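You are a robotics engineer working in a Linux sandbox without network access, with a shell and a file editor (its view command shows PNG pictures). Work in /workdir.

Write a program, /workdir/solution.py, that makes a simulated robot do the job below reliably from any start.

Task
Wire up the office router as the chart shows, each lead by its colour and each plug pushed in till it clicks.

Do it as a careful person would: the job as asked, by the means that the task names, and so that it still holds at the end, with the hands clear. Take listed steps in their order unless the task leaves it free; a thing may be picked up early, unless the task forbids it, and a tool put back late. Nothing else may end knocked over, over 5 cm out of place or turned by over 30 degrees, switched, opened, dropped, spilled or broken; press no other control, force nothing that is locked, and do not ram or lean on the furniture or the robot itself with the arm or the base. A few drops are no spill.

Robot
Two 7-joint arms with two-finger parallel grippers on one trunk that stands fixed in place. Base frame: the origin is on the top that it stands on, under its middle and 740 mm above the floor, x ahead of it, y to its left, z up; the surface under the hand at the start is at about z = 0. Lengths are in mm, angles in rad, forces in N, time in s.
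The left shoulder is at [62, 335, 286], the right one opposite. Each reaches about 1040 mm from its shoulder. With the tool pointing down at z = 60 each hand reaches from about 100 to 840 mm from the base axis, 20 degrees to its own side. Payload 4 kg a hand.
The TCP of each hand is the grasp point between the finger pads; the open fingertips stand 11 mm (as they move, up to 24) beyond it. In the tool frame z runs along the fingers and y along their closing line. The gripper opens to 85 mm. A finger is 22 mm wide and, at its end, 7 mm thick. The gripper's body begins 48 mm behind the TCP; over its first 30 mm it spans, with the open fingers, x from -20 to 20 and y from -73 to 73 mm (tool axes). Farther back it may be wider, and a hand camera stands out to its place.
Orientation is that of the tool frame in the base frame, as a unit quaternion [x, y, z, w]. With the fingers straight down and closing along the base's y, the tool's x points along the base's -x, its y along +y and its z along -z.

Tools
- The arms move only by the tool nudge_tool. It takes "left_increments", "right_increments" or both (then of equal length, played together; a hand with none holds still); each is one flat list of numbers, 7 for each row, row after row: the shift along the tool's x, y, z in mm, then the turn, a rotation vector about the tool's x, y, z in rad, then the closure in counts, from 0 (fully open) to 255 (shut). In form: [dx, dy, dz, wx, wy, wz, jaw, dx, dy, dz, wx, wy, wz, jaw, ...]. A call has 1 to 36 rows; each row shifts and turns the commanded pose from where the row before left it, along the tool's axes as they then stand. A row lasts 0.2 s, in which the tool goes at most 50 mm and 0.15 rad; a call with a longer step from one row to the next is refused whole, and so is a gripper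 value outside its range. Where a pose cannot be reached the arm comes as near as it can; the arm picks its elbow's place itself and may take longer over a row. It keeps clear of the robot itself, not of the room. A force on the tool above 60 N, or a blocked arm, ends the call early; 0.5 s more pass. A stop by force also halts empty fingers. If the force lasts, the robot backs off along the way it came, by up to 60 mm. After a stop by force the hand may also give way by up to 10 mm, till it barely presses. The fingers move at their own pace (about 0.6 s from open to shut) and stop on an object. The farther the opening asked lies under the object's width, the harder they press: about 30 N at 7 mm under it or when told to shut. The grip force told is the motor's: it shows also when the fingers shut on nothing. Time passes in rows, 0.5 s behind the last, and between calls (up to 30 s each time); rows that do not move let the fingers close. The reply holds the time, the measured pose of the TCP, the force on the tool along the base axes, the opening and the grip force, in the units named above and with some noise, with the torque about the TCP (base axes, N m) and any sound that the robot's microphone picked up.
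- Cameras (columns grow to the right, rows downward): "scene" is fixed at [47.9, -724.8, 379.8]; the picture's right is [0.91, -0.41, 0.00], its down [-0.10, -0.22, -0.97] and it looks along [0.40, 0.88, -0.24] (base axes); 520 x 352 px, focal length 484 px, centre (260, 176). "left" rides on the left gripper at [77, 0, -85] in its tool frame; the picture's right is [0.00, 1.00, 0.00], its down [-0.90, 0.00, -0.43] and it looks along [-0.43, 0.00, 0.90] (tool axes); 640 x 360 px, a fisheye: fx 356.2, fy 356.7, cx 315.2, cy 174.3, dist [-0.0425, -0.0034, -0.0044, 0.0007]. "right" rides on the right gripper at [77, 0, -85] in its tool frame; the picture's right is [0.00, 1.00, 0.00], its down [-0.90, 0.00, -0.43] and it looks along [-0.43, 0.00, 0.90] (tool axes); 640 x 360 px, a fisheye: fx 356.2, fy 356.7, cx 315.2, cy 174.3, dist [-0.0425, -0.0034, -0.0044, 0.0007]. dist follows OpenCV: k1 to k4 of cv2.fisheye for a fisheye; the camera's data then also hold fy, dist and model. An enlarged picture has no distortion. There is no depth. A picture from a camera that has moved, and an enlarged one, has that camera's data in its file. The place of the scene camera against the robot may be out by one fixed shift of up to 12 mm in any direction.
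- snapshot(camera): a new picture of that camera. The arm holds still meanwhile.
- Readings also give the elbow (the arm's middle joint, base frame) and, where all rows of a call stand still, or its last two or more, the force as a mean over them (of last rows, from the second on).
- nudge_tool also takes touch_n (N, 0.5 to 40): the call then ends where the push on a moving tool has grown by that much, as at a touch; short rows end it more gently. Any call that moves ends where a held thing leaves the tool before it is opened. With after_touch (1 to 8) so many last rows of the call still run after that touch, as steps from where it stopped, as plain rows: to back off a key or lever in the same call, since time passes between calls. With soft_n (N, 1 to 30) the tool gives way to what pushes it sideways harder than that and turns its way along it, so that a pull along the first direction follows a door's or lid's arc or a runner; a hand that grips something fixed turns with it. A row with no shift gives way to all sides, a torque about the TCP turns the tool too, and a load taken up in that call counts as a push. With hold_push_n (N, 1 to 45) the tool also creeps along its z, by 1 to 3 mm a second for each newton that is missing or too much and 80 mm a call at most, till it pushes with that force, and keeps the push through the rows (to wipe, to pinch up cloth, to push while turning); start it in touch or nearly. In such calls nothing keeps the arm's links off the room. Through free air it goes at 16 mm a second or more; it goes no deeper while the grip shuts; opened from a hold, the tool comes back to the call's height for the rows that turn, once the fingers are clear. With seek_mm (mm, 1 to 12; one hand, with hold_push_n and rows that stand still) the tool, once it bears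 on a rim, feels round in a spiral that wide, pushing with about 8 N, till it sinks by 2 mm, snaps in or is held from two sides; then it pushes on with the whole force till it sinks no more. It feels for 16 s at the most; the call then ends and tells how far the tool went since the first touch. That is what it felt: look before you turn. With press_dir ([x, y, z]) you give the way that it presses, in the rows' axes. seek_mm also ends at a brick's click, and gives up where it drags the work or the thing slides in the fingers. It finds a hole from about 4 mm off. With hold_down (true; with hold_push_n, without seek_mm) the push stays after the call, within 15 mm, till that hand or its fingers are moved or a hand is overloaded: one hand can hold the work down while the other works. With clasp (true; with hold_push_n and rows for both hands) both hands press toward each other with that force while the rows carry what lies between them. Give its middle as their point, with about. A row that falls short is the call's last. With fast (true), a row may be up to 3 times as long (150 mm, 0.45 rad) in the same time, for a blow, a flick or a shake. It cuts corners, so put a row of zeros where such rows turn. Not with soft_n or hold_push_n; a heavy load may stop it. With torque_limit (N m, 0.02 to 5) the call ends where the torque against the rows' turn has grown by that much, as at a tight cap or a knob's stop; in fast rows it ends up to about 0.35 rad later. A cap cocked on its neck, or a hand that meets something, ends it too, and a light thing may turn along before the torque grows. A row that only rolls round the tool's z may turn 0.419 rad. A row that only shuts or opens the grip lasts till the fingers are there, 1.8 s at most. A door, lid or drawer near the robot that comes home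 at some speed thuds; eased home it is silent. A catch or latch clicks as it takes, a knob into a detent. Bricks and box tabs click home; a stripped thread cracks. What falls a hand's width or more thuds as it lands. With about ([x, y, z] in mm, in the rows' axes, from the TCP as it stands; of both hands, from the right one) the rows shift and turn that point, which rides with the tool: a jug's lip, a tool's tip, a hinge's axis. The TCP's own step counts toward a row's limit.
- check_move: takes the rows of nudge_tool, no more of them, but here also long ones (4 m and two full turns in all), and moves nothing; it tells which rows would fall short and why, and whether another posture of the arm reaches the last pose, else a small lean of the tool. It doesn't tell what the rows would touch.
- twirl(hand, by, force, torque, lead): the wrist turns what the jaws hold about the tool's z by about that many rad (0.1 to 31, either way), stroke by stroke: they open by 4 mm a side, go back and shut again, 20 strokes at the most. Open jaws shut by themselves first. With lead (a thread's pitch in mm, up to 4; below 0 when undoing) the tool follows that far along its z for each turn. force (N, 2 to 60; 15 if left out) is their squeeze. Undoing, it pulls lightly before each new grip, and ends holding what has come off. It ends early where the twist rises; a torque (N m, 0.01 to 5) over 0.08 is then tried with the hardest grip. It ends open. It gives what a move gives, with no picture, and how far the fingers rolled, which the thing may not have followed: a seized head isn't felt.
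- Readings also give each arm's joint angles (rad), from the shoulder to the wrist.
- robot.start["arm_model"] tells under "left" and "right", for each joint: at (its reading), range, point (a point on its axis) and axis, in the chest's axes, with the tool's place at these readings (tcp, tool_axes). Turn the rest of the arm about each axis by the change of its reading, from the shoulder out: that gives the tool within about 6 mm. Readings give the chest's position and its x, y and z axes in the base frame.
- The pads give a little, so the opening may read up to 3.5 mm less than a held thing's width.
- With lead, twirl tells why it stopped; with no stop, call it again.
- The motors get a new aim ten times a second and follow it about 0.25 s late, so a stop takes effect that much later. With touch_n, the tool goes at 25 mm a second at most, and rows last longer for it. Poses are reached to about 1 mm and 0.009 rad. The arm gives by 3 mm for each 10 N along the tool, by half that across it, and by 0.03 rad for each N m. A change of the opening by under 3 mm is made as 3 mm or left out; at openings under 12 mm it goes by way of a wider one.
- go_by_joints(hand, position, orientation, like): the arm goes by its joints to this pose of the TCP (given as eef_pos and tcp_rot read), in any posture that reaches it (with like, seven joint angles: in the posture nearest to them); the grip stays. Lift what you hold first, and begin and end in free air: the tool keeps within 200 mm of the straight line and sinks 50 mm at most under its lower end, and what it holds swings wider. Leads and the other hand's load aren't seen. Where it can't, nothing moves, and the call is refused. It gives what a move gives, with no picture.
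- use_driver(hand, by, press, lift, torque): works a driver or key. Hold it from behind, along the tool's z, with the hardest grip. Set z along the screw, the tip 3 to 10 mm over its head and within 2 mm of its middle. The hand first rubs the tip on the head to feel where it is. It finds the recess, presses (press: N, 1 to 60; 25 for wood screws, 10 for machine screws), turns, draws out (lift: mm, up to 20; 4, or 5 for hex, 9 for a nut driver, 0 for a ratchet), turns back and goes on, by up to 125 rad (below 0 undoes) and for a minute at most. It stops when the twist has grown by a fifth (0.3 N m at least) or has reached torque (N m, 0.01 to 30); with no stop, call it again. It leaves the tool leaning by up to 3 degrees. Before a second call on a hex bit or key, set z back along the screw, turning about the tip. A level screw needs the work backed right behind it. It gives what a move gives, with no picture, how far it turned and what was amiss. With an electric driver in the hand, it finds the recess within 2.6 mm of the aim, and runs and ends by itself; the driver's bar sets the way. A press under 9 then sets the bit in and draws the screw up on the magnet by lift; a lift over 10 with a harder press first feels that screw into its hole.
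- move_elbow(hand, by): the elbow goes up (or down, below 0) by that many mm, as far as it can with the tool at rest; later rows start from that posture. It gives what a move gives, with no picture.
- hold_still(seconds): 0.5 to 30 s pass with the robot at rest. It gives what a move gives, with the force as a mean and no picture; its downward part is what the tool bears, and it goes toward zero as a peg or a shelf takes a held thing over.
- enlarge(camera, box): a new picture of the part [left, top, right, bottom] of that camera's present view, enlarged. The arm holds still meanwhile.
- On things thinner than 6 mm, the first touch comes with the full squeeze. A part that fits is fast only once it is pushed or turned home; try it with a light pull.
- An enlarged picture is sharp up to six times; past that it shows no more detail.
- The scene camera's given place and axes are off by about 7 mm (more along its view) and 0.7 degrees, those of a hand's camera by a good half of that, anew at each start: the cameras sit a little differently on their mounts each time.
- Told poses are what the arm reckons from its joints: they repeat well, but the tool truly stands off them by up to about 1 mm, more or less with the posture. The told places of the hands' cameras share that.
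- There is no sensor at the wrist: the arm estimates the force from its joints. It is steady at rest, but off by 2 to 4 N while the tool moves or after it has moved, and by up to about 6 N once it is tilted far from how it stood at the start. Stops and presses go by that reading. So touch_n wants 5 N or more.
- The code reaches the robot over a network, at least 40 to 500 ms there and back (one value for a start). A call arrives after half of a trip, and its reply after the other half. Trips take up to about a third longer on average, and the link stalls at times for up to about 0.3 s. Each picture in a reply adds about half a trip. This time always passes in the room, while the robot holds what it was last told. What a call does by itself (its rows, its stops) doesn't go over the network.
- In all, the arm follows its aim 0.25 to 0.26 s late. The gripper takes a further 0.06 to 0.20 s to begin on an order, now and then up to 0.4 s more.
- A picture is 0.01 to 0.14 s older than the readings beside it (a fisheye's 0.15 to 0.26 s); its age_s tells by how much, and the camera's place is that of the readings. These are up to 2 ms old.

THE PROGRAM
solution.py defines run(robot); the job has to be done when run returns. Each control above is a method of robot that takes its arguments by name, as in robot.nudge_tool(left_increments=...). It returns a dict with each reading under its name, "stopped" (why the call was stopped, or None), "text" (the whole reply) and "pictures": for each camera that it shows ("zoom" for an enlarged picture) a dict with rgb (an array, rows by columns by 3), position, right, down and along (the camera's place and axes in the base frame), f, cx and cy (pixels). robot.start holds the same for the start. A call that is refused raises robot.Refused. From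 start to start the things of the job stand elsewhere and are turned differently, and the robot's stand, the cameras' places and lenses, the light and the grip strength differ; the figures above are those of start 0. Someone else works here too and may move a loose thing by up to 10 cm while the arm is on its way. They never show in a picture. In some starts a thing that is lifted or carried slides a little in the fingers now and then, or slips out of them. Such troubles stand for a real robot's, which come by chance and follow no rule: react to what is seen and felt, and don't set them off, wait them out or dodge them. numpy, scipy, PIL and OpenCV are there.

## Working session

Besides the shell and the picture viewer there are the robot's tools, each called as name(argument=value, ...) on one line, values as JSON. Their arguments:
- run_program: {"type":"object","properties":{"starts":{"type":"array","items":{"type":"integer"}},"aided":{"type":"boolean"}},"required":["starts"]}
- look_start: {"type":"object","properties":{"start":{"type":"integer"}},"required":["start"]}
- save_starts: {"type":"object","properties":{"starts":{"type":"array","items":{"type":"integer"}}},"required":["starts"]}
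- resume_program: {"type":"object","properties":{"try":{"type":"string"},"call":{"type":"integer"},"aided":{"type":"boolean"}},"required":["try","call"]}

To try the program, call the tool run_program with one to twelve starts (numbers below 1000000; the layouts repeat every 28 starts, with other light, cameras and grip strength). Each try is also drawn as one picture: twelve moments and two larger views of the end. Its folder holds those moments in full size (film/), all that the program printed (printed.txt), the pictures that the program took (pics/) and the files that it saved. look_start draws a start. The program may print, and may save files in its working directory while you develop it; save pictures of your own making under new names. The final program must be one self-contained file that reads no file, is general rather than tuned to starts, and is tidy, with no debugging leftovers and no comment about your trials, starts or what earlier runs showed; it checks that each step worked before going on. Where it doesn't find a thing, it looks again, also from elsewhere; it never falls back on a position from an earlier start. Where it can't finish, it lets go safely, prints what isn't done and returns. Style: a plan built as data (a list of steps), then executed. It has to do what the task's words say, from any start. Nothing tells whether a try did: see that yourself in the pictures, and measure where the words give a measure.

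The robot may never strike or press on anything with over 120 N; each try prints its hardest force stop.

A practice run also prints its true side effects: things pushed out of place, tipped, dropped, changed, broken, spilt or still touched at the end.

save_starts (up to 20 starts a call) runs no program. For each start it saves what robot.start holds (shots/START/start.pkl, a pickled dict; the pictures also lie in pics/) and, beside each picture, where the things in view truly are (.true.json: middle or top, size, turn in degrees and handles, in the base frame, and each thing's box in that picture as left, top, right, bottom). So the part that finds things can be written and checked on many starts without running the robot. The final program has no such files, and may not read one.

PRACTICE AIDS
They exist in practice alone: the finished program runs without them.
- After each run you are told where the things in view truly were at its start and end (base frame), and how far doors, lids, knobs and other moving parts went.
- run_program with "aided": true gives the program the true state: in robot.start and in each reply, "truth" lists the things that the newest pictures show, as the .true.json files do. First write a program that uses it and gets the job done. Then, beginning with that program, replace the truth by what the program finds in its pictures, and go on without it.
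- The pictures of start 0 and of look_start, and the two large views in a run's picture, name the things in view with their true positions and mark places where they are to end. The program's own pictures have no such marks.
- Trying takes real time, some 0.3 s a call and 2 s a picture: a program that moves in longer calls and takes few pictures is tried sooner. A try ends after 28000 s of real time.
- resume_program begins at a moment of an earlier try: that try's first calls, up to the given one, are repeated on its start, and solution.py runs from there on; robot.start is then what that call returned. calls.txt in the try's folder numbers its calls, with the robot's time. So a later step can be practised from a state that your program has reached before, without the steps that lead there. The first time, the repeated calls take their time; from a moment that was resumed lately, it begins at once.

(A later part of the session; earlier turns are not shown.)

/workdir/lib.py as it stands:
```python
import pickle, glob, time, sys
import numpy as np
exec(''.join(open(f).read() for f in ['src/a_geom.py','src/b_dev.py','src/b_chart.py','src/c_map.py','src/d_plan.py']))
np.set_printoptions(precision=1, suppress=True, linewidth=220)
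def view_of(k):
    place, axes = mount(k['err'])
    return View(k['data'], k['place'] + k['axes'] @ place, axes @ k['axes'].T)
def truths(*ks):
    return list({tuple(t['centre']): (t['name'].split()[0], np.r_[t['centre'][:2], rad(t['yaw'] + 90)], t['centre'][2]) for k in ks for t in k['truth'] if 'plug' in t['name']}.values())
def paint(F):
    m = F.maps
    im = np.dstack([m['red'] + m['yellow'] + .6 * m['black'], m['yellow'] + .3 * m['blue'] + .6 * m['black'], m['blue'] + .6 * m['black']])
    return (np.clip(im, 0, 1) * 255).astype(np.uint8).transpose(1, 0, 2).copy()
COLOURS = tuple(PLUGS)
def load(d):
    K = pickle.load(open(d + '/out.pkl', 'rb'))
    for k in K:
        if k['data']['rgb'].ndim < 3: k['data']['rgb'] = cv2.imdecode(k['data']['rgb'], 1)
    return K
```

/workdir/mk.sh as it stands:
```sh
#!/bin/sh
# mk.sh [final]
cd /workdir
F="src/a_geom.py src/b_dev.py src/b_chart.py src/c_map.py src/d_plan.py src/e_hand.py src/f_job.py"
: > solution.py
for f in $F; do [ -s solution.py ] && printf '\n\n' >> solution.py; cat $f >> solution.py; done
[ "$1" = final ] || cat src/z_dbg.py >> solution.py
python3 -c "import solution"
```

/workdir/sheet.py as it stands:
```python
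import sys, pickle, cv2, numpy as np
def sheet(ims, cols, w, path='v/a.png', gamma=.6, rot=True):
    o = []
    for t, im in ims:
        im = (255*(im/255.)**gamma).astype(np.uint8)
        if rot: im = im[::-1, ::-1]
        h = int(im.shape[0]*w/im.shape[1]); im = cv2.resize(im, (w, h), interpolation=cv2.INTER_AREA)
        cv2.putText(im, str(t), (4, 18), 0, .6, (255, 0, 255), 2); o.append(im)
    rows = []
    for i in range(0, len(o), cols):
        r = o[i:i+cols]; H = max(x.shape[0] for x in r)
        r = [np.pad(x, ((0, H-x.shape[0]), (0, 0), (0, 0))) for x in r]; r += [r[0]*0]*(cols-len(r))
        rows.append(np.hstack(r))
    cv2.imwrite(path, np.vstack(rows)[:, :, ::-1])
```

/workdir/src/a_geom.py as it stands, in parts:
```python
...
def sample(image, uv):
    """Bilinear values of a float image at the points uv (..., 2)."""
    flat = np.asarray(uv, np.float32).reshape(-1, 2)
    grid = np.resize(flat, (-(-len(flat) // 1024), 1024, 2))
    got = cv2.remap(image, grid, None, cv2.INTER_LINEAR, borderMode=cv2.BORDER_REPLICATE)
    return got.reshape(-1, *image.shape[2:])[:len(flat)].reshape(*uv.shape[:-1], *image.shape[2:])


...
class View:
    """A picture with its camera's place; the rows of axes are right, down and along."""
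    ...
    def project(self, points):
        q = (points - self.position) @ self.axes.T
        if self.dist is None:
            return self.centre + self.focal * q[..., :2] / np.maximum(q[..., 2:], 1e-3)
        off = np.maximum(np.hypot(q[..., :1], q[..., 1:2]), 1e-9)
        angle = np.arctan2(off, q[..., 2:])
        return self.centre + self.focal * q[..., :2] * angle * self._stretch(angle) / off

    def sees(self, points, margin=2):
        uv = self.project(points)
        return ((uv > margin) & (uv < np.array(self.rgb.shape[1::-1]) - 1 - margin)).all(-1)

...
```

```bash
cd /workdir && cp -r src old/src_028 && python3 brief.py '028_*' | cut -c1-200; ./mk.sh final && wc solution.py && awk 'length > 120' solution.py && sed -n 30,200p src/a_geom.py && cat src/b_dev.py src/b_chart.py
```

```text
== runs/028_start236
14 carries 8 presses
== runs/028_start264
13 carries 8 presses
pick_up [(black1 [382.2 148. -3.4]->[431.4 87.9] SEAT 0.02), (right t0 r0 o22)] #315 i(1.27,0.00) i(1.27,0.00) t rock snap
== runs/028_start348
13 carries 8 presses
== runs/028_start376
17 carries 9 presses
 1285  8506 67474 solution.py

def attitude(yaw=0.0, tilt=0.0, roll=0.0):
    """Tool axes: fingers down, camera at the rear, fingertips swung ahead by tilt."""
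    return Rotation.from_euler("ZXY", [yaw, roll, -tilt]).as_matrix() @ np.diag([-1.0, 1.0, -1.0])


def sample(image, uv):
    """Bilinear values of a float image at the points uv (..., 2)."""
    flat = np.asarray(uv, np.float32).reshape(-1, 2)
    grid = np.resize(flat, (-(-len(flat) // 1024), 1024, 2))
    got = cv2.remap(image, grid, None, cv2.INTER_LINEAR, borderMode=cv2.BORDER_REPLICATE)
    return got.reshape(-1, *image.shape[2:])[:len(flat)].reshape(*uv.shape[:-1], *image.shape[2:])


def blur(image, sigma):
    return cv2.GaussianBlur(image, (0, 0), sigma)


class View:
    """A picture with its camera's place; the rows of axes are right, down and along."""

    def __init__(self, data, position, axes):
        self.data, self.position, self.axes = data, np.asarray(position, float), np.asarray(axes, float)
        self.rgb = data["rgb"].astype(np.float32)
        self.focal = np.array([data["f"], data.get("fy", data["f"])])
        self.centre = np.array([data["cx"], data["cy"]]) - 0.5
        self.dist = data.get("dist")

    def _stretch(self, angle):
        a = angle * angle
        return 1 + a * (self.dist[0] + a * (self.dist[1] + a * (self.dist[2] + a * self.dist[3])))

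    def project(self, points):
        q = (points - self.position) @ self.axes.T
        if self.dist is None:
            return self.centre + self.focal * q[..., :2] / np.maximum(q[..., 2:], 1e-3)
        off = np.maximum(np.hypot(q[..., :1], q[..., 1:2]), 1e-9)
        angle = np.arctan2(off, q[..., 2:])
        return self.centre + self.focal * q[..., :2] * angle * self._stretch(angle) / off

    def sees(self, points, margin=2):
        uv = self.project(points)
        return ((uv > margin) & (uv < np.array(self.rgb.shape[1::-1]) - 1 - margin)).all(-1)

    def at_height(self, points, z):
        """Where the lines of sight through the points meet the level z."""
        rays = points - self.position
        return self.position + rays * (z - self.position[2]) / rays[..., 2:]


MOUNT_PLACE = np.array([76.8, 0.0, -84.5])
MOUNT_AXES = np.array([[0, 1, 0], [-0.9026, 0, -0.4305], [-0.4305, 0, 0.9026]])


def mount(error):
    """A hand camera's place and axes in the tool frame, given its six mounting errors."""
    return MOUNT_PLACE + error[:3] @ MOUNT_AXES, Rotation.from_rotvec(error[3:]).as_matrix().T @ MOUNT_AXES


def edge_points(image, uv, normals, reach):
    """The steepest rise of the image along each normal, and how steep it is."""
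    steps = np.linspace(-reach, reach, 41)
    line = uv[:, None] + steps[:, None] * normals[:, None]
    rise = sample(image, line + normals[:, None]) - sample(image, line - normals[:, None])
    peak = rise.max(1)
    weight = np.clip(rise - 0.5 * peak[:, None], 0, None) + 1e-9
    return uv + normals * ((weight * steps).sum(1) / weight.sum(1))[:, None], peak


def pad_outline(gap):
    """Points on the open finger pads' outline in the tool frame, its direction and its outer side."""
    g, tip = gap / 2, 11.3
    edges = [([-11, g, tip - 6], [-11, g, tip - 35], [0, -1, 0], 24),
             ([-6, g, tip], [6, g, tip], [0, -1, 0], 12),
             ([10.07, g + 1, tip - 2.1], [10.07, g + 6, tip - 2.1], [0, 0, 1], 12),
             ([11, g + 8, tip - 4], [11, g + 8, tip - 9], [0, 1, 0], 6)]
    rows = [np.array([point, np.subtract(b, a), out]) * [1, side, 1]
            for side in (1, -1) for a, b, out, n in edges for point in np.linspace(a, b, n)]
    return np.moveaxis(np.array(rows), 1, 0)


def fit_mount(data, gap):
    """The camera's mounting errors from the outline of its own fingers, and the share of it that fits."""
    points, along, outward = pad_outline(gap)
    view = View(data, *mount(np.zeros(6)))
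    uv = view.project(points)
    normals = (view.project(points + 0.01 * along) - uv)[:, ::-1] * [1, -1]
    normals *= np.sign(((view.project(points + 0.1 * outward) - uv) * normals).sum(1))[:, None]
    normals /= np.linalg.norm(normals, axis=1)[:, None]
    grey = view.rgb.mean(2)
    soft = np.log(blur(grey, 1.5) + 15)
    shifts = np.mgrid[-13:13.1:0.8, -13:13.1:0.8, -22:22.1:2].reshape(3, -1).T
    tried = view.project(points[::2] - (shifts @ MOUNT_AXES)[:, None])
    contrast = sample(soft, tried + 3 * normals[::2]) - sample(soft, tried - 3 * normals[::2])
    error = np.r_[shifts[np.clip(contrast, -0.3, 0.5).mean(1).argmax()], 0, 0, 0]

    def outline(e):
        view.position, view.axes = mount(e)
        return view.project(points)

    for reach in (5, 3, 3):
        found, strength = edge_points(blur(grey, 0.6), outline(error), normals, reach)
        good = (strength > 6) & view.sees(points)

        def misfit(e):
            return np.r_[((outline(e) - found) * normals).sum(1)[good] / 0.4, e / [5, 5, 8, 0.005, 0.005, 0.005]]

        error = least_squares(misfit, error, loss="cauchy", x_scale=[1, 1, 1, 0.01, 0.01, 0.01]).x
    return error, (np.abs(misfit(error)[:-6]) < 1.5).sum() / len(points)
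# ---- The devices and their sockets ----

SOCKET_Z = 36.0
LABEL_WIDTH = {"12 V": 24.8, "LINE": 27.5, "WAN": 28.8, "LAN": 24.5, "LAN 1": 33.9, "LAN 2": 33.9}
# Each device's front: its width and height, the width of its printed name, the grey levels of
# face, socket rim and print, and how far each socket lies to the left of the middle.
DEVICES = {
    "OUTLET": dict(width=104, height=64, name=64.8, greys=(1.0, 0.75, 0.0), sockets={"12 V": 23, "LINE": -23}),
    "ROUTER": dict(width=200, height=64, name=68.3, greys=(0.1, 0.8, 1.0),
                   sockets={"12 V": 68, "WAN": 25, "LAN 1": -25, "LAN 2": -68}),
    "WI-FI": dict(width=80, height=120, name=40.1, greys=(1.0, 0.75, 0.0), sockets={"LAN": 0}),
    "PHONE": dict(width=120, height=90, name=56.9, greys=(0.4, 0.8, 1.0), sockets={"LAN": 30}),
}
FRONT_TOP, FRONT_BOTTOM = 60, 5


def lettering(text, width, height):
    """Bold capitals that fill a box of that many pixels."""
    glyphs = []
    for letter in text:
        canvas = np.zeros((140, 140), np.uint8)
        cv2.putText(canvas, letter, (20, 110), cv2.FONT_HERSHEY_SIMPLEX, 4, 255, 19)
        x, y, w, h = cv2.boundingRect(canvas)
        w = {" ": 12, "1": round(1.45 * w)}.get(letter, w)
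        if letter == "1":
            canvas[y + h - 14:y + h, x:x + w] = 255
        wide = {"I": 20, "-": 36, "1": 66, "2": 66, "L": 70, "E": 76, "F": 70, "T": 80, "P": 78, "W": 130, " ": 24}
        glyphs += [cv2.resize(canvas[12:116, x:x + w], (wide.get(letter, 90), 104)), np.zeros((104, 11), np.uint8)]
    word = np.hstack(glyphs[:-1]).astype(np.float32) / 255
    return cv2.resize(word, (round(width), round(height)), interpolation=cv2.INTER_AREA)


def draw_front(name, scale):
    """What a device's front looks like from ahead, in pixels of 1 / scale mm."""
    device, fine = DEVICES[name], 8
    face, rim, ink = device["greys"]
    half = device["width"] // 2 - 4
    left, up = np.meshgrid(half - (np.arange(2 * half * fine) + 0.5) / fine,
                           FRONT_TOP - (np.arange((FRONT_TOP - FRONT_BOTTOM) * fine) + 0.5) / fine)
    image = np.full(left.shape, face, np.float32)
    words = [(name, 0, 14.4, device["name"], 11.5)]
    for label, at in device["sockets"].items():
        words.append((label, at, 51.8, LABEL_WIDTH[label], 8.6))
        dy, dz = np.abs(left - at), np.abs(up - SOCKET_Z)
        outside = np.hypot(dy, dz) - 3.3 if label == "12 V" else np.maximum(dy - 6.4, dz - 4.5)
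        image[outside < 0.65] = rim
        image[outside < 0] = 0
    for text, at, z, width, height in words:
        word = lettering(text, width * fine, height * fine)
        row, col = round((FRONT_TOP - z - height / 2) * fine), round((half - at - width / 2) * fine)
        image[row:row + word.shape[0], col:col + word.shape[1]] += word * (ink - face)
    return cv2.resize(image, None, fx=scale / fine, fy=scale / fine, interpolation=cv2.INTER_AREA)


def front_grid(pose, shape, scale):
    """The base-frame points of a front's pixels; pose is x, y and yaw of its middle."""
    rows, cols = np.indices(shape)
    left, z = (shape[1] / 2 - cols - 0.5) / scale, FRONT_TOP - (rows + 0.5) / scale
    return np.array([pose[0], pose[1], 0]) + left[..., None] * heading(pose[2] + np.pi / 2) + z[..., None] * UP


def detail(image, scale):
    return blur(image, 0.5 * scale) - blur(image, 4.0 * scale)


def likeness(a, b):
    a, b = a - a.mean(), b - b.mean()
    return float((a * b).sum() / np.sqrt((a * a).sum() * (b * b).sum() + 1e-9))


def find_devices(view, names):
    """Search a picture for the devices' fronts: name -> (likeness, pose)."""
    grey, slack, reach = view.rgb.mean(2), 8, 330
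    templates = {name: blur(detail(draw_front(name, 1), 1), 0.8) for name in names}
    best, shape = {}, (FRONT_TOP - FRONT_BOTTOM + 2 * slack, 2 * reach)
    for yaw in rad([0, -8, 8]):
        for x in np.arange(view.position[0] + 80, view.position[0] + 270, 10):
            grid = front_grid((x, view.position[1], yaw), shape, 1) + slack * UP
            strip = blur(detail(sample(grey, view.project(grid)), 1), 0.5)
            for name, template in templates.items():
                _, score, _, (col, row) = cv2.minMaxLoc(cv2.matchTemplate(strip, template, cv2.TM_CCOEFF_NORMED))
                if score > best.get(name, (0,))[0]:
                    h, w = template.shape
                    middle = grid[row:row + h, col:col + w].mean((0, 1))
                    best[name] = score, np.r_[view.at_height(middle, (FRONT_TOP + FRONT_BOTTOM) / 2)[:2], yaw]
    return {name: fit_device(view, name, pose) for name, (_, pose) in best.items()}


def fit_device(view, name, pose):
    """Shift and turn a front's pose till it fits the picture best: (likeness, pose)."""
    grey, template = view.rgb.mean(2), detail(draw_front(name, 2), 2)

    def unlike(p):
        return -likeness(detail(sample(grey, view.project(front_grid(p, template.shape, 2))), 2), template)

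    fit = minimize(unlike, pose, method="Nelder-Mead",
                   options=dict(initial_simplex=pose + np.diag([1, 1, 0.05, 0])[:, :3], xatol=0.02, fatol=1e-4))
    return -fit.fun, fit.x
# ---- The chart ----

# The chart leans back. Each of its rows shows a lead between two boxes that name a device and its socket.
CHART_LEAN, CHART_Z, CHART_ROWS, CHART_BOXES = rad(30), 191, (90, 30, -30, -90), (142, -142)
CHART_WORDS = {"OUTLET": 81, "ROUTER": 81, "WI-FI": 50, "PHONE": 74,
               "12 V": 41, "LINE": 45, "WAN": 45, "LAN": 43, "LAN 1": 56, "LAN 2": 56}
CHART_INKS = dict(black=(0.2, 0.2, 0.2), yellow=(1.0, 0.9, 0.2), blue=(0.2, 0.4, 0.9), red=(0.8, 0.25, 0.25))
SOCKETS = [(name, label) for name, device in DEVICES.items() for label in device["sockets"]]


def chart_grid(half_width, half_height, step=1):
    """The points of a piece of the chart, as mm to the left and up from its middle."""
    return np.mgrid[half_height:-half_height:-step, half_width:-half_width:-step][::-1] - step / 2


def chart_points(pose, left, up):
    slope = np.cos(CHART_LEAN) * UP + np.sin(CHART_LEAN) * heading(pose[2])
    return spot(pose, CHART_Z) + np.multiply.outer(left, heading(pose[2] + np.pi / 2)) + np.multiply.outer(up, slope)


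def find_chart(view):
    """Search a picture for the pattern of the chart's rows: (likeness, pose)."""
    left, up = chart_grid(196, 120, 2)
    left, up = np.abs(left), up % 60 - 30
    leads = (left < 92) & (np.abs(up + 6) < np.where(left > 67, 8, 3))
    words = (np.abs(left - 142) < np.where(up > 0, 40, 23)) & (np.abs(np.abs(up) - 11) < 8)
    template, grid = detail(np.float32(-1.0 * leads - 0.4 * words), 1.5), chart_grid(440, 136, 2)
    grey, found = view.rgb.min(2), []
    for x, yaw in product(range(270, 460, 8), rad(np.arange(-9, 10, 3))):
        pose = view.position * [1, 1, 0] + [x, 0, yaw]
        strip = detail(sample(grey, view.project(chart_points(pose, *grid))), 1.5)
        _, score, _, (col, row) = cv2.minMaxLoc(cv2.matchTemplate(strip, template, cv2.TM_CCOEFF_NORMED))
        middle = chart_points(pose, *(grid[:, row, col] - [195, 119]))
        found.append((score, np.r_[view.at_height(middle, CHART_Z)[:2], yaw]))
    return max(found, key=lambda item: item[0])


def best_pairing(scores):
    """The column for each row that gives the highest sum, and how much the cheapest swap would lose."""
    choice = linear_sum_assignment(scores, maximize=True)[1]
    loss = scores[:, choice].diagonal()[:, None] - scores[:, choice]
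    return choice, (loss + loss.T)[np.triu_indices(len(choice), 1)].min()


def read_chart(view, pose):
    """The two sockets that the chart names for each colour; None unless all of it reads clearly."""
    def piece(left, up, *half):
        lefts, ups = chart_grid(*half, 0.5)
        return sample(view.rgb, view.project(chart_points(pose, left + lefts, up + ups)))

    def shows(text, left, up):
        """How well thin dark strokes there spell a text; thicker things in front count as blank."""
        word = np.pad(lettering(text, 2 * CHART_WORDS[text], 30), 6)
        seen = piece(left, up, CHART_WORDS[text] // 2 + 8, 15).mean(2)
        strokes = cv2.morphologyEx(seen, cv2.MORPH_BLACKHAT, np.ones((13, 13)))
        return cv2.matchTemplate(detail(strokes, 1.5), detail(word, 1.5), cv2.TM_CCOEFF_NORMED).max()

    boxes = np.array([[shows(name, left, up + 11) + shows(label, left, up - 11) for name, label in SOCKETS]
                      for up in CHART_ROWS for left in CHART_BOXES])
    inks = np.array([np.median([piece(left, up - 6, 6, 3) / piece(left, up + 14, 6, 3).clip(1) for left in (80, -80)],
                               (0, 1, 2)) for up in CHART_ROWS])
    sockets, clearness = best_pairing(boxes)
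    colours, distinctness = best_pairing(-np.linalg.norm(inks[:, None] - list(CHART_INKS.values()), axis=2))
    if clearness < 0.06 or distinctness < 0.3 or boxes[:, sockets].diagonal().min() < 1.0:
        return None
    rows = zip(colours, sockets.reshape(-1, 2))
    return {list(CHART_INKS)[colour]: [SOCKETS[n] for n in pair] for colour, pair in rows}
```

run_program(starts=[1010,1011,1012,1013,1014,1015,1021,1024,1025,1026,1027,1028])

```text
start 1010: the program ran to its end; ended at 739 s after 472 calls; force stops 0; side effects: none; picture: runs/029_start1010/film.png
truly, at the start (base frame, mm): black lead middle [259.0, 24.0, 3.0]; black plug middle [361.0, 101.0, 7.0], turned -83.0 degrees; black plug middle [383.0, -7.0, 7.0], turned -79.0 degrees; yellow lead middle [215.0, 241.0, 3.0]; yellow plug middle [344.0, 229.0, 7.0], turned -121.0 degrees; yellow plug middle [288.0, 134.0, 7.0], turned -121.0 degrees; blue lead middle [170.0, -142.0, 3.0]; blue plug middle [297.0, -114.0, 7.0], turned -103.0 degrees; blue plug middle [273.0, -221.0, 7.0], turned -103.0 degrees; red lead middle [233.0, 13.0, 4.0]; red plug middle [362.0, 41.0, 7.0], turned -101.0 degrees; red plug middle [334.0, -62.0, 7.0], turned -100.0 degrees; chart middle [672.0, 135.0, 170.0], turned -88.0 degrees; volume knob middle [395.0, -556.0, 8.0], turned 0.0 degrees; divide keycap middle [338.0, -556.0, 6.0], turned -81.0 degrees; three keycap middle [286.0, -556.0, 6.0], turned -79.0 degrees
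truly, at the end (base frame, mm): black lead middle [319.0, 167.0, 18.0]; black plug middle [431.0, 243.0, 36.0], turned -90.0 degrees; black plug middle [431.0, 88.0, 36.0], turned -90.0 degrees; yellow lead middle [319.0, 122.0, 17.0]; yellow plug middle [433.0, 197.0, 36.0], turned -90.0 degrees; yellow plug middle [433.0, 45.0, 36.0], turned -90.0 degrees; blue lead middle [320.0, -88.0, 18.0]; blue plug middle [433.0, -5.0, 36.0], turned -90.0 degrees; blue plug middle [433.0, -170.0, 36.0], turned -90.0 degrees; red lead middle [330.0, -169.0, 17.0]; red plug middle [433.0, -48.0, 36.0], turned -90.0 degrees; red plug middle [433.0, -290.0, 36.0], turned -90.0 degrees; volume knob middle [395.0, -556.0, 8.0], turned 0.0 degrees; divide keycap middle [338.0, -556.0, 6.0], turned -81.0 degrees; four keycap middle [416.0, -608.0, 6.0], turned -89.0 degrees; times keycap middle [364.0, -608.0, 6.0], turned -100.0 degrees

start 1011: the program ran to its end; ended at 733 s after 488 calls; force stops 0; side effects: none; picture: runs/029_start1011/film.png
truly, at the start (base frame, mm): black lead middle [253.0, 76.0, 3.0]; black plug middle [380.0, 95.0, 7.0], turned -107.0 degrees; black plug middle [347.0, -10.0, 7.0], turned -107.0 degrees; yellow lead middle [157.0, 51.0, 3.0]; yellow plug middle [241.0, 151.0, 7.0], turned -66.0 degrees; yellow plug middle [287.0, 51.0, 7.0], turned -65.0 degrees; blue lead middle [135.0, -158.0, 3.0]; blue plug middle [262.0, -133.0, 7.0], turned -104.0 degrees; blue plug middle [236.0, -240.0, 7.0], turned -104.0 degrees; red lead middle [274.0, -173.0, 3.0]; red plug middle [385.0, -105.0, 7.0], turned -84.0 degrees; red plug middle [397.0, -215.0, 7.0], turned -84.0 degrees; chart middle [655.0, 113.0, 170.0],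 turned -88.0 degrees
truly, at the end (base frame, mm): black lead middle [324.0, 148.0, 18.0]; black plug middle [431.0, 243.0, 36.0], turned -90.0 degrees; black plug middle [431.0, 88.0, 36.0], turned -90.0 degrees; yellow lead middle [320.0, 129.0, 16.0]; yellow plug middle [433.0, 197.0, 36.0], turned -90.0 degrees; yellow plug middle [433.0, 45.0, 36.0], turned -90.0 degrees; blue lead middle [320.0, -86.0, 17.0]; blue plug middle [433.0, -5.0, 36.0], turned -90.0 degrees; blue plug middle [433.0, -170.0, 36.0], turned -90.0 degrees; red lead middle [330.0, -170.0, 17.0]; red plug middle [433.0, -48.0, 36.0], turned -90.0 degrees; red plug middle [433.0, -290.0, 36.0], turned -90.0 degrees; volume knob middle [395.0, -556.0, 8.0], turned 0.0 degrees; divide keycap middle [338.0, -556.0, 6.0], turned -81.0 degrees; four keycap middle [416.0, -608.0, 6.0], turned -89.0 degrees; times keycap middle [364.0, -608.0, 6.0], turned -100.0 degrees
Setback: the fingers met something on their way down.

start 1012: the program ran to its end; ended at 552 s after 400 calls; force stops 0; side effects: none; picture: runs/029_start1012/film.png
truly, at the start (base frame, mm): black lead middle [253.0, -3.0, 3.0]; black plug middle [336.0, 106.0, 7.0], turned -62.0 degrees; black plug middle [373.0, -3.0, 7.0], turned -58.0 degrees; yellow lead middle [270.0, 234.0, 3.0]; yellow plug middle [386.0, 291.0, 7.0], turned -89.0 degrees; yellow plug middle [388.0, 181.0, 7.0], turned -89.0 degrees; blue lead middle [203.0, -205.0, 4.0]; blue plug middle [291.0, -111.0, 7.0], turned -72.0 degrees; blue plug middle [334.0, -215.0, 7.0], turned -68.0 degrees; red lead middle [235.0, -114.0, 4.0]; red plug middle [341.0, -39.0, 7.0], turned -80.0 degrees; red plug middle [359.0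, -148.0, 7.0], turned -78.0 degrees; chart middle [667.0, 126.0, 170.0], turned -86.0 degrees
truly, at the end (base frame, mm): black lead middle [320.0, 163.0, 17.0]; black plug middle [431.0, 243.0, 36.0], turned -90.0 degrees; black plug middle [431.0, 88.0, 36.0], turned -90.0 degrees; yellow lead middle [319.0, 120.0, 18.0]; yellow plug middle [433.0, 197.0, 36.0], turned -90.0 degrees; yellow plug middle [433.0, 45.0, 36.0], turned -90.0 degrees; blue lead middle [320.0, -87.0, 17.0]; blue plug middle [433.0, -5.0, 36.0], turned -90.0 degrees; blue plug middle [433.0, -170.0, 36.0], turned -90.0 degrees; red lead middle [330.0, -169.0, 17.0]; red plug middle [433.0, -48.0, 36.0], turned -90.0 degrees; red plug middle [433.0, -290.0, 36.0], turned -90.0 degrees; volume knob middle [395.0, -556.0, 8.0], turned 0.0 degrees; divide keycap middle [338.0, -556.0, 6.0], turned -81.0 degrees; four keycap middle [416.0, -608.0, 6.0], turned -89.0 degrees; times keycap middle [364.0, -608.0, 6.0], turned -100.0 degrees

start 1013: the program ran to its end; ended at 1876 s after 1483 calls; force stops 0; side effects: none; picture: runs/029_start1013/film.png
truly, at the start (base frame, mm): black lead middle [252.0, 75.0, 4.0]; black plug middle [373.0, 108.0, 7.0], turned -101.0 degrees; black plug middle [359.0, 2.0, 7.0], turned -101.0 degrees; yellow lead middle [285.0, 45.0, 3.0]; yellow plug middle [354.0, 156.0, 7.0], turned -58.0 degrees; yellow plug middle [414.0, 63.0, 7.0], turned -57.0 degrees; blue lead middle [240.0, -153.0, 3.0]; blue plug middle [362.0, -114.0, 7.0], turned -99.0 degrees; blue plug middle [351.0, -224.0, 7.0], turned -97.0 degrees; red lead middle [221.0, -43.0, 5.0]; red plug middle [351.0, -52.0, 7.0], turned -120.0 degrees; red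 plug middle [296.0, -147.0, 7.0], turned -118.0 degrees; chart middle [662.0, 153.0, 170.0], turned -86.0 degrees
truly, at the end (base frame, mm): black lead middle [319.0, 163.0, 17.0]; black plug middle [431.0, 243.0, 36.0], turned -90.0 degrees; black plug middle [431.0, 88.0, 36.0], turned -90.0 degrees; yellow lead middle [312.0, 149.0, 11.0]; yellow plug middle [385.0, 310.0, 7.0], turned -44.0 degrees; yellow plug middle [433.0, 45.0, 36.0], turned -90.0 degrees; blue lead middle [298.0, -89.0, 12.0]; blue plug middle [433.0, -5.0, 36.0], turned -89.0 degrees; blue plug middle [385.0, -174.0, 11.0], turned -96.0 degrees; red lead middle [330.0, -169.0, 19.0]; red plug middle [433.0, -48.0, 36.0], turned -90.0 degrees; red plug middle [433.0, -290.0, 36.0], turned -90.0 degrees; volume knob middle [395.0, -556.0, 8.0], turned 0.0 degrees; divide keycap middle [338.0, -556.0, 6.0], turned -81.0 degrees; four keycap middle [416.0, -608.0, 6.0], turned -89.0 degrees; times keycap middle [364.0, -608.0, 6.0], turned -100.0 degrees
Setback: the fingers hold a cord with the blue plug.
Setback: the blue plug slid in the fingers.
Setback: the blue plug slid in the fingers.
Setback: the fingers hold a cord with the blue plug.
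Setback: the blue plug slid in the fingers.
Setback: the blue plug slid in the fingers.
Setback: a red plug has come out.
Not done: 1 of the yellow lead's plugs.
Not done: 1 of the blue lead's plugs.

start 1014: the program ran to its end; ended at 614 s after 419 calls; force stops 0; side effects: none; picture: runs/029_start1014/film.png
truly, at the start (base frame, mm): black lead middle [217.0, 114.0, 3.0]; black plug middle [341.0, 149.0, 7.0], turned -99.0 degrees; black plug middle [320.0, 40.0, 7.0], turned -99.0 degrees; yellow lead middle [208.0, 74.0, 4.0]; yellow plug middle [272.0, 187.0, 7.0], turned -54.0 degrees; yellow plug middle [336.0, 96.0, 7.0], turned -54.0 degrees; blue lead middle [196.0, -82.0, 4.0]; blue plug middle [315.0, -33.0, 7.0], turned -94.0 degrees; blue plug middle [311.0, -144.0, 7.0], turned -93.0 degrees; red lead middle [281.0, -54.0, 3.0]; red plug middle [392.0, 14.0, 7.0], turned -84.0 degrees; red plug middle [404.0, -96.0, 7.0], turned -84.0 degrees; chart middle [663.0, 102.0, 170.0], turned -88.0 degrees
truly, at the end (base frame, mm): black lead middle [319.0, 214.0, 19.0]; black plug middle [431.0, 293.0, 35.0], turned -90.0 degrees; black plug middle [431.0, 138.0, 37.0], turned -90.0 degrees; yellow lead middle [320.0, 177.0, 17.0]; yellow plug middle [433.0, 247.0, 36.0], turned -90.0 degrees; yellow plug middle [433.0, 95.0, 36.0], turned -90.0 degrees; blue lead middle [321.0, -35.0, 17.0]; blue plug middle [433.0, 45.0, 36.0], turned -90.0 degrees; blue plug middle [433.0, -120.0, 36.0], turned -90.0 degrees; red lead middle [330.0, -120.0, 19.0]; red plug middle [433.0, 2.0, 36.0], turned -90.0 degrees; red plug middle [433.0, -240.0, 36.0], turned -90.0 degrees; volume knob middle [395.0, -506.0, 8.0],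 turned 0.0 degrees; four keycap middle [416.0, -558.0, 6.0], turned -89.0 degrees; times keycap middle [364.0, -558.0, 6.0], turned -100.0 degrees; divide keycap middle [338.0, -506.0, 6.0], turned -81.0 degrees

start 1015: the program ran to its end; ended at 620 s after 449 calls; force stops 0; side effects: none; picture: runs/029_start1015/film.png
truly, at the start (base frame, mm): black lead middle [276.0, 43.0, 3.0]; black plug middle [396.0, 56.0, 7.0], turned -105.0 degrees; black plug middle [385.0, 2.0, 7.0], turned -91.0 degrees; yellow lead middle [292.0, 172.0, 3.0]; yellow plug middle [385.0, 263.0, 7.0], turned -71.0 degrees; yellow plug middle [420.0, 159.0, 7.0], turned -73.0 degrees; blue lead middle [265.0, -326.0, 3.0]; blue plug middle [371.0, -252.0, 7.0], turned -80.0 degrees; blue plug middle [390.0, -360.0, 7.0], turned -80.0 degrees; red lead middle [289.0, -81.0, 3.0]; red plug middle [412.0, -39.0, 7.0], turned -96.0 degrees; red plug middle [399.0, -148.0, 7.0], turned -96.0 degrees; chart middle [663.0, 22.0, 170.0], turned -90.0 degrees; volume knob middle [395.0, -556.0, 8.0], turned 0.0 degrees
truly, at the end (base frame, mm): black lead middle [321.0, 153.0, 19.0]; black plug middle [431.0, 243.0, 36.0], turned -90.0 degrees; black plug middle [431.0, 88.0, 36.0], turned -90.0 degrees; yellow lead middle [321.0, 135.0, 18.0]; yellow plug middle [433.0, 197.0, 36.0], turned -90.0 degrees; yellow plug middle [433.0, 45.0, 36.0], turned -90.0 degrees; blue lead middle [320.0, -87.0, 17.0]; blue plug middle [433.0, -5.0, 36.0], turned -90.0 degrees; blue plug middle [433.0, -170.0, 36.0], turned -90.0 degrees; red lead middle [330.0, -168.0, 17.0]; red plug middle [433.0, -48.0, 36.0], turned -90.0 degrees; red plug middle [433.0,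 -290.0, 36.0], turned -90.0 degrees; volume knob middle [395.0, -556.0, 8.0], turned 0.0 degrees; divide keycap middle [338.0, -556.0, 6.0], turned -81.0 degrees; four keycap middle [416.0, -608.0, 6.0], turned -89.0 degrees; times keycap middle [364.0, -608.0, 6.0], turned -100.0 degrees

start 1021: the program ran to its end; ended at 866 s after 485 calls; force stops 0; side effects: none; picture: runs/029_start1021/film.png
truly, at the start (base frame, mm): black lead middle [234.0, 23.0, 3.0]; black plug middle [326.0, 113.0, 7.0], turned -71.0 degrees; black plug middle [361.0, 9.0, 7.0], turned -71.0 degrees; yellow lead middle [243.0, 200.0, 3.0]; yellow plug middle [346.0, 279.0, 7.0], turned -78.0 degrees; yellow plug middle [370.0, 171.0, 7.0], turned -78.0 degrees; blue lead middle [192.0, -324.0, 3.0]; blue plug middle [266.0, -217.0, 7.0], turned -60.0 degrees; blue plug middle [321.0, -313.0, 7.0], turned -60.0 degrees; red lead middle [270.0, -130.0, 3.0]; red plug middle [374.0, -52.0, 7.0], turned -78.0 degrees; red plug middle [396.0, -160.0, 7.0], turned -78.0 degrees; chart middle [650.0, 58.0, 170.0], turned -89.0 degrees
truly, at the end (base frame, mm): black lead middle [320.0, 163.0, 17.0]; black plug middle [431.0, 243.0, 36.0], turned -90.0 degrees; black plug middle [431.0, 88.0, 36.0], turned -90.0 degrees; yellow lead middle [319.0, 120.0, 18.0]; yellow plug middle [433.0, 197.0, 36.0], turned -90.0 degrees; yellow plug middle [433.0, 45.0, 36.0], turned -90.0 degrees; blue lead middle [320.0, -88.0, 18.0]; blue plug middle [433.0, -5.0, 36.0], turned -90.0 degrees; blue plug middle [433.0, -170.0, 36.0], turned -90.0 degrees; red lead middle [330.0, -169.0, 17.0]; red plug middle [433.0, -48.0, 36.0], turned -90.0 degrees; red plug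 middle [433.0, -290.0, 36.0], turned -90.0 degrees; volume knob middle [395.0, -556.0, 8.0], turned 0.0 degrees; divide keycap middle [338.0, -556.0, 6.0], turned -81.0 degrees; four keycap middle [416.0, -608.0, 6.0], turned -89.0 degrees; times keycap middle [364.0, -608.0, 6.0], turned -100.0 degrees

start 1024: the program ran to its end; ended at 688 s after 438 calls; force stops 0; side effects: none; picture: runs/029_start1024/film.png
truly, at the start (base frame, mm): black lead middle [287.0, 55.0, 3.0]; black plug middle [406.0, 104.0, 7.0], turned -93.0 degrees; black plug middle [399.0, -6.0, 7.0], turned -93.0 degrees; yellow lead middle [253.0, 187.0, 3.0]; yellow plug middle [331.0, 291.0, 7.0], turned -62.0 degrees; yellow plug middle [383.0, 194.0, 7.0], turned -62.0 degrees; blue lead middle [275.0, -134.0, 3.0]; blue plug middle [397.0, -90.0, 7.0], turned -95.0 degrees; blue plug middle [388.0, -199.0, 7.0], turned -95.0 degrees; red lead middle [188.0, 19.0, 4.0]; red plug middle [313.0, 53.0, 7.0], turned -101.0 degrees; red plug middle [295.0, -56.0, 7.0], turned -100.0 degrees; chart middle [664.0, 126.0, 170.0], turned -86.0 degrees
truly, at the end (base frame, mm): black lead middle [319.0, 167.0, 18.0]; black plug middle [431.0, 243.0, 36.0], turned -90.0 degrees; black plug middle [431.0, 88.0, 36.0], turned -90.0 degrees; yellow lead middle [319.0, 122.0, 17.0]; yellow plug middle [433.0, 197.0, 36.0], turned -90.0 degrees; yellow plug middle [433.0, 45.0, 36.0], turned -90.0 degrees; blue lead middle [321.0, -86.0, 17.0]; blue plug middle [433.0, -5.0, 36.0], turned -90.0 degrees; blue plug middle [433.0, -170.0, 36.0], turned -90.0 degrees; red lead middle [330.0, -169.0, 20.0]; red plug middle [433.0, -48.0, 36.0], turned -90.0 degrees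; red plug middle [433.0, -290.0, 36.0], turned -90.0 degrees; volume knob middle [395.0, -556.0, 8.0], turned 0.0 degrees; divide keycap middle [338.0, -556.0, 6.0], turned -81.0 degrees; four keycap middle [416.0, -608.0, 6.0], turned -89.0 degrees; times keycap middle [364.0, -608.0, 6.0], turned -100.0 degrees

start 1025: the program ran to its end; ended at 748 s after 492 calls; force stops 0; side effects: none; picture: runs/029_start1025/film.png
truly, at the start (base frame, mm): black lead middle [270.0, 83.0, 3.0]; black plug middle [396.0, 106.0, 7.0], turned -105.0 degrees; black plug middle [368.0, 0.0, 7.0], turned -104.0 degrees; yellow lead middle [242.0, 215.0, 3.0]; yellow plug middle [343.0, 297.0, 7.0], turned -76.0 degrees; yellow plug middle [370.0, 190.0, 7.0], turned -76.0 degrees; blue lead middle [282.0, -322.0, 3.0]; blue plug middle [371.0, -227.0, 7.0], turned -68.0 degrees; blue plug middle [412.0, -329.0, 7.0], turned -68.0 degrees; red lead middle [193.0, -49.0, 3.0]; red plug middle [292.0, 36.0, 7.0], turned -74.0 degrees; red plug middle [321.0, -71.0, 7.0], turned -74.0 degrees; chart middle [666.0, 110.0, 170.0], turned -90.0 degrees
truly, at the end (base frame, mm): black lead middle [322.0, 151.0, 18.0]; black plug middle [431.0, 243.0, 36.0], turned -90.0 degrees; black plug middle [431.0, 88.0, 36.0], turned -90.0 degrees; yellow lead middle [320.0, 132.0, 18.0]; yellow plug middle [433.0, 197.0, 36.0], turned -90.0 degrees; yellow plug middle [433.0, 45.0, 36.0], turned -90.0 degrees; blue lead middle [320.0, -90.0, 17.0]; blue plug middle [433.0, -5.0, 36.0], turned -90.0 degrees; blue plug middle [433.0, -170.0, 36.0], turned -90.0 degrees; red lead middle [330.0, -168.0, 20.0]; red plug middle [433.0, -48.0, 36.0], turned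 -90.0 degrees; red plug middle [433.0, -290.0, 36.0], turned -90.0 degrees; volume knob middle [395.0, -556.0, 8.0], turned 0.0 degrees; divide keycap middle [338.0, -556.0, 6.0], turned -81.0 degrees; four keycap middle [416.0, -608.0, 6.0], turned -89.0 degrees; times keycap middle [364.0, -608.0, 6.0], turned -100.0 degrees

start 1026: the program ran to its end; ended at 773 s after 467 calls; force stops 0; side effects: none; picture: runs/029_start1026/film.png
truly, at the start (base frame, mm): black lead middle [238.0, 23.0, 3.0]; black plug middle [334.0, 108.0, 7.0], turned -74.0 degrees; black plug middle [365.0, 3.0, 7.0], turned -74.0 degrees; yellow lead middle [270.0, 295.0, 3.0]; yellow plug middle [400.0, 290.0, 7.0], turned -117.0 degrees; yellow plug middle [349.0, 193.0, 7.0], turned -117.0 degrees; blue lead middle [276.0, -307.0, 3.0]; blue plug middle [360.0, -208.0, 7.0], turned -65.0 degrees; blue plug middle [406.0, -309.0, 7.0], turned -65.0 degrees; red lead middle [235.0, -143.0, 3.0]; red plug middle [329.0, -53.0, 7.0], turned -71.0 degrees; red plug middle [364.0, -157.0, 7.0], turned -71.0 degrees; chart middle [659.0, 29.0, 170.0], turned -88.0 degrees; volume knob middle [395.0, -556.0, 8.0], turned 0.0 degrees
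truly, at the end (base frame, mm): black lead middle [320.0, 163.0, 16.0]; black plug middle [431.0, 243.0, 36.0], turned -90.0 degrees; black plug middle [431.0, 88.0, 36.0], turned -90.0 degrees; yellow lead middle [319.0, 120.0, 18.0]; yellow plug middle [433.0, 197.0, 36.0], turned -90.0 degrees; yellow plug middle [433.0, 45.0, 36.0], turned -90.0 degrees; blue lead middle [321.0, -90.0, 17.0]; blue plug middle [433.0, -5.0, 36.0], turned -90.0 degrees; blue plug middle [433.0, -170.0, 36.0], turned -90.0 degrees; red lead middle [330.0, -169.0, 20.0]; red plug middle [433.0, -48.0, 36.0], turned -90.0 degrees; red plug middle [433.0, -290.0, 36.0], turned -90.0 degrees; volume knob middle [395.0, -556.0, 8.0], turned 0.0 degrees; divide keycap middle [338.0, -556.0, 6.0], turned -81.0 degrees; four keycap middle [416.0, -608.0, 6.0], turned -89.0 degrees; times keycap middle [364.0, -608.0, 6.0], turned -100.0 degrees

start 1027: the program ran to its end; ended at 767 s after 472 calls; force stops 0; side effects: none; picture: runs/029_start1027/film.png
truly, at the start (base frame, mm): black lead middle [249.0, 36.0, 3.0]; black plug middle [362.0, 96.0, 7.0], turned -88.0 degrees; black plug middle [367.0, -14.0, 7.0], turned -87.0 degrees; yellow lead middle [163.0, 106.0, 4.0]; yellow plug middle [288.0, 137.0, 7.0], turned -101.0 degrees; yellow plug middle [268.0, 29.0, 7.0], turned -101.0 degrees; blue lead middle [192.0, -295.0, 3.0]; blue plug middle [278.0, -197.0, 7.0], turned -66.0 degrees; blue plug middle [322.0, -297.0, 7.0], turned -66.0 degrees; red lead middle [275.0, -41.0, 4.0]; red plug middle [377.0, 50.0, 7.0], turned -81.0 degrees; red plug middle [394.0, -58.0, 7.0], turned -81.0 degrees; chart middle [661.0, -3.0, 170.0], turned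 -95.0 degrees
truly, at the end (base frame, mm): black lead middle [321.0, 153.0, 19.0]; black plug middle [431.0, 243.0, 36.0], turned -90.0 degrees; black plug middle [431.0, 88.0, 36.0], turned -90.0 degrees; yellow lead middle [321.0, 134.0, 18.0]; yellow plug middle [433.0, 197.0, 36.0], turned -90.0 degrees; yellow plug middle [433.0, 45.0, 36.0], turned -90.0 degrees; blue lead middle [321.0, -85.0, 17.0]; blue plug middle [433.0, -5.0, 36.0], turned -90.0 degrees; blue plug middle [433.0, -170.0, 36.0], turned -90.0 degrees; red lead middle [331.0, -178.0, 18.0]; red plug middle [433.0, -48.0, 36.0], turned -90.0 degrees; red plug middle [433.0, -290.0, 36.0], turned -90.0 degrees; volume knob middle [395.0, -556.0, 8.0], turned 0.0 degrees; divide keycap middle [338.0, -556.0, 6.0], turned -81.0 degrees; four keycap middle [416.0, -608.0, 6.0], turned -89.0 degrees; times keycap middle [364.0, -608.0, 6.0], turned -100.0 degrees

start 1028: the program ran to its end; ended at 650 s after 444 calls; force stops 0; side effects: none; picture: runs/029_start1028/film.png
truly, at the start (base frame, mm): black lead middle [293.0, -44.0, 4.0]; black plug middle [386.0, 44.0, 7.0], turned -72.0 degrees; black plug middle [420.0, -60.0, 7.0], turned -72.0 degrees; yellow lead middle [279.0, 226.0, 3.0]; yellow plug middle [396.0, 282.0, 7.0], turned -89.0 degrees; yellow plug middle [398.0, 172.0, 7.0], turned -89.0 degrees; blue lead middle [167.0, -134.0, 3.0]; blue plug middle [295.0, -130.0, 7.0], turned -114.0 degrees; blue plug middle [254.0, -233.0, 7.0], turned -114.0 degrees; red lead middle [223.0, -49.0, 4.0]; red plug middle [312.0, 48.0, 7.0], turned -66.0 degrees; red plug middle [352.0, -54.0, 7.0], turned -70.0 degrees; chart middle [652.0, 28.0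, 170.0], turned -89.0 degrees
truly, at the end (base frame, mm): black lead middle [321.0, 152.0, 18.0]; black plug middle [431.0, 243.0, 36.0], turned -90.0 degrees; black plug middle [431.0, 88.0, 36.0], turned -90.0 degrees; yellow lead middle [321.0, 134.0, 18.0]; yellow plug middle [433.0, 197.0, 36.0], turned -90.0 degrees; yellow plug middle [433.0, 45.0, 36.0], turned -90.0 degrees; blue lead middle [320.0, -88.0, 17.0]; blue plug middle [433.0, -5.0, 36.0], turned -90.0 degrees; blue plug middle [433.0, -170.0, 36.0], turned -90.0 degrees; red lead middle [330.0, -169.0, 17.0]; red plug middle [433.0, -48.0, 36.0], turned -90.0 degrees; red plug middle [433.0, -290.0, 36.0], turned -90.0 degrees; volume knob middle [395.0, -556.0, 8.0], turned 0.0 degrees; divide keycap middle [338.0, -556.0, 6.0], turned -81.0 degrees; four keycap middle [416.0, -608.0, 6.0], turned -89.0 degrees; times keycap middle [364.0, -608.0, 6.0], turned -100.0 degrees
```

```bash
cd /workdir && cp solution.py old/final_029.py; ls runs/029_start1013 runs/029_start1013/pics | head -20; ls runs/029_start1013/pics | wc -l; head -c 1500 runs/029_start1013/calls.txt; cat runs/029_start1013/pics/$(ls runs/029_start1013/pics | grep json | sed -n 20p) | head -c 900
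```

```text
runs/029_start1013:
calls.txt
film
film.png
pics
printed.txt
solution.py

runs/029_start1013/pics:
000_left.json
000_left.png
000_right.json
000_right.png
000_scene.json
000_scene.png
005_zoom.json
005_zoom.png
008_left.json
008_left.png
009_zoom.json
548
1 3.0 s go_by_joints
2 5.5 s go_by_joints
3 7.7 s nudge_tool
4 7.8 s enlarge
5 11.1 s nudge_tool
6 11.2 s snapshot
7 12.6 s enlarge
8 15.2 s nudge_tool
9 15.3 s snapshot
10 19.4 s nudge_tool
11 19.5 s snapshot
12 22.9 s nudge_tool
13 22.9 s enlarge
14 24.7 s nudge_tool
15 24.8 s enlarge
16 26.9 s nudge_tool
17 27.0 s enlarge
18 29.2 s nudge_tool
19 29.4 s enlarge
20 32.7 s nudge_tool
21 38.9 s go_by_joints
22 41.8 s go_by_joints
23 44.0 s nudge_tool
24 44.0 s enlarge
25 47.1 s nudge_tool
26 47.1 s enlarge
27 49.3 s nudge_tool
28 49.4 s enlarge
29 51.6 s nudge_tool
30 51.7 s enlarge
31 53.6 s nudge_tool
32 53.7 s enlarge
33 55.7 s nudge_tool
34 59.2 s go_by_joints
35 59.3 s enlarge
36 59.4 s enlarge
37 71.0 s check_move
38 73.5 s nudge_tool
39 73.6 s enlarge
40 74.7 s nudge_tool
41 77.1 s nudge_tool
42 78.5 s nudge_tool
43 79.9 s nudge_tool
44 80.9 s nudge_tool
45 81.0 s enlarge
46 82.0 s nudge_tool
47 83.2 s nudge_tool
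48 90.8 s nudge_tool
49 93.5 s nudge_tool
50 94.5 s nudge_tool
51 95.7 s nudge_tool
52 97.3 s nudge_tool
53 99.1 s nudge_tool
54 101.7 s go_by_joints
55 101.8 s enlarge
56 101.9 s enlarge
57 111.3 s check_move
58 113.6 s nudge_tool
59 113.7 s enlarge
60 114.9 s nudge_tool
61 117.3 s nudge_tool
62 118.3 s nudge_tool
63 119.4 s nudge_tool
64 120.4 s nudge_tool
65 120.5 s enlarge
66 121.5 s nudge_tool
67 122.7 s nudge_tool
68 124.7 s nudge_tool
69 125.9 s nudge_tool
70 125.9 s enlarge
71 127.2 s nudge_tool
72 127.9 s nudge_tool
73 128.7 s nudge_tool
74 129.5 s nud{"position": [252.7, 92.5, 197.0], "right": [-0.5297, 0.8482, 0.0006], "down": [0.5523, 0.3444, 0.7592], "along": [0.6438, 0.4024, -0.6509], "f": 1182.9, "cx": 312.7, "cy": 654.1, "age_s": 0.195}
```

```bash
cd /workdir && cat > show2.py <<'E'
# show2.py RUN s a b : surveys of a run without recorder;  show2.py RUN n n n : pictures
import json, glob, sys
from lib import *
from sheet import sheet
d = 'runs/' + sys.argv[1]
F = sorted(glob.glob(d + '/pics/*_zoom.json'), key=lambda f: int(f.split('/')[-1].split('_')[0]))
num = lambda f: int(f.split('/')[-1].split('_')[0])
def view(f):
    j = json.load(open(f)); j['rgb'] = cv2.imread(f[:-4] + 'png')[:, :, ::-1]
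    return View(j, j['position'], [j['right'], j['down'], j['along']])
if sys.argv[2] == 's':
    S = [f for f in F if json.load(open(f))['position'][2] > 480 and json.load(open(f))['along'][2] < -0.9]
    a, b = (int(x) for x in sys.argv[3:5]); ims = []
    for f, g in list(zip(S[::2], S[1::2]))[a:b]:
        X, Y = np.meshgrid(np.arange(470, 130, -1.), np.arange(400, -400, -1.), indexing='ij')
        P = np.dstack([X, Y, np.full(X.shape, 10.)]); im = np.zeros(P.shape, np.float32)
        for v in view(f), view(g):
            s = v.sees(P); im[s] = sample(v.rgb, v.project(P))[s]
        ims.append((num(f), im))
    print(len(S) // 2); sheet(ims, 3, 520, rot=False)
else:
    ids = [int(x) for x in sys.argv[2:]]
    sheet([(num(f), view(f).rgb) for f in F if num(f) in ids], 5, 300)
E
python3 show2.py 029_start1013 s 0 18
```

```text
60
```

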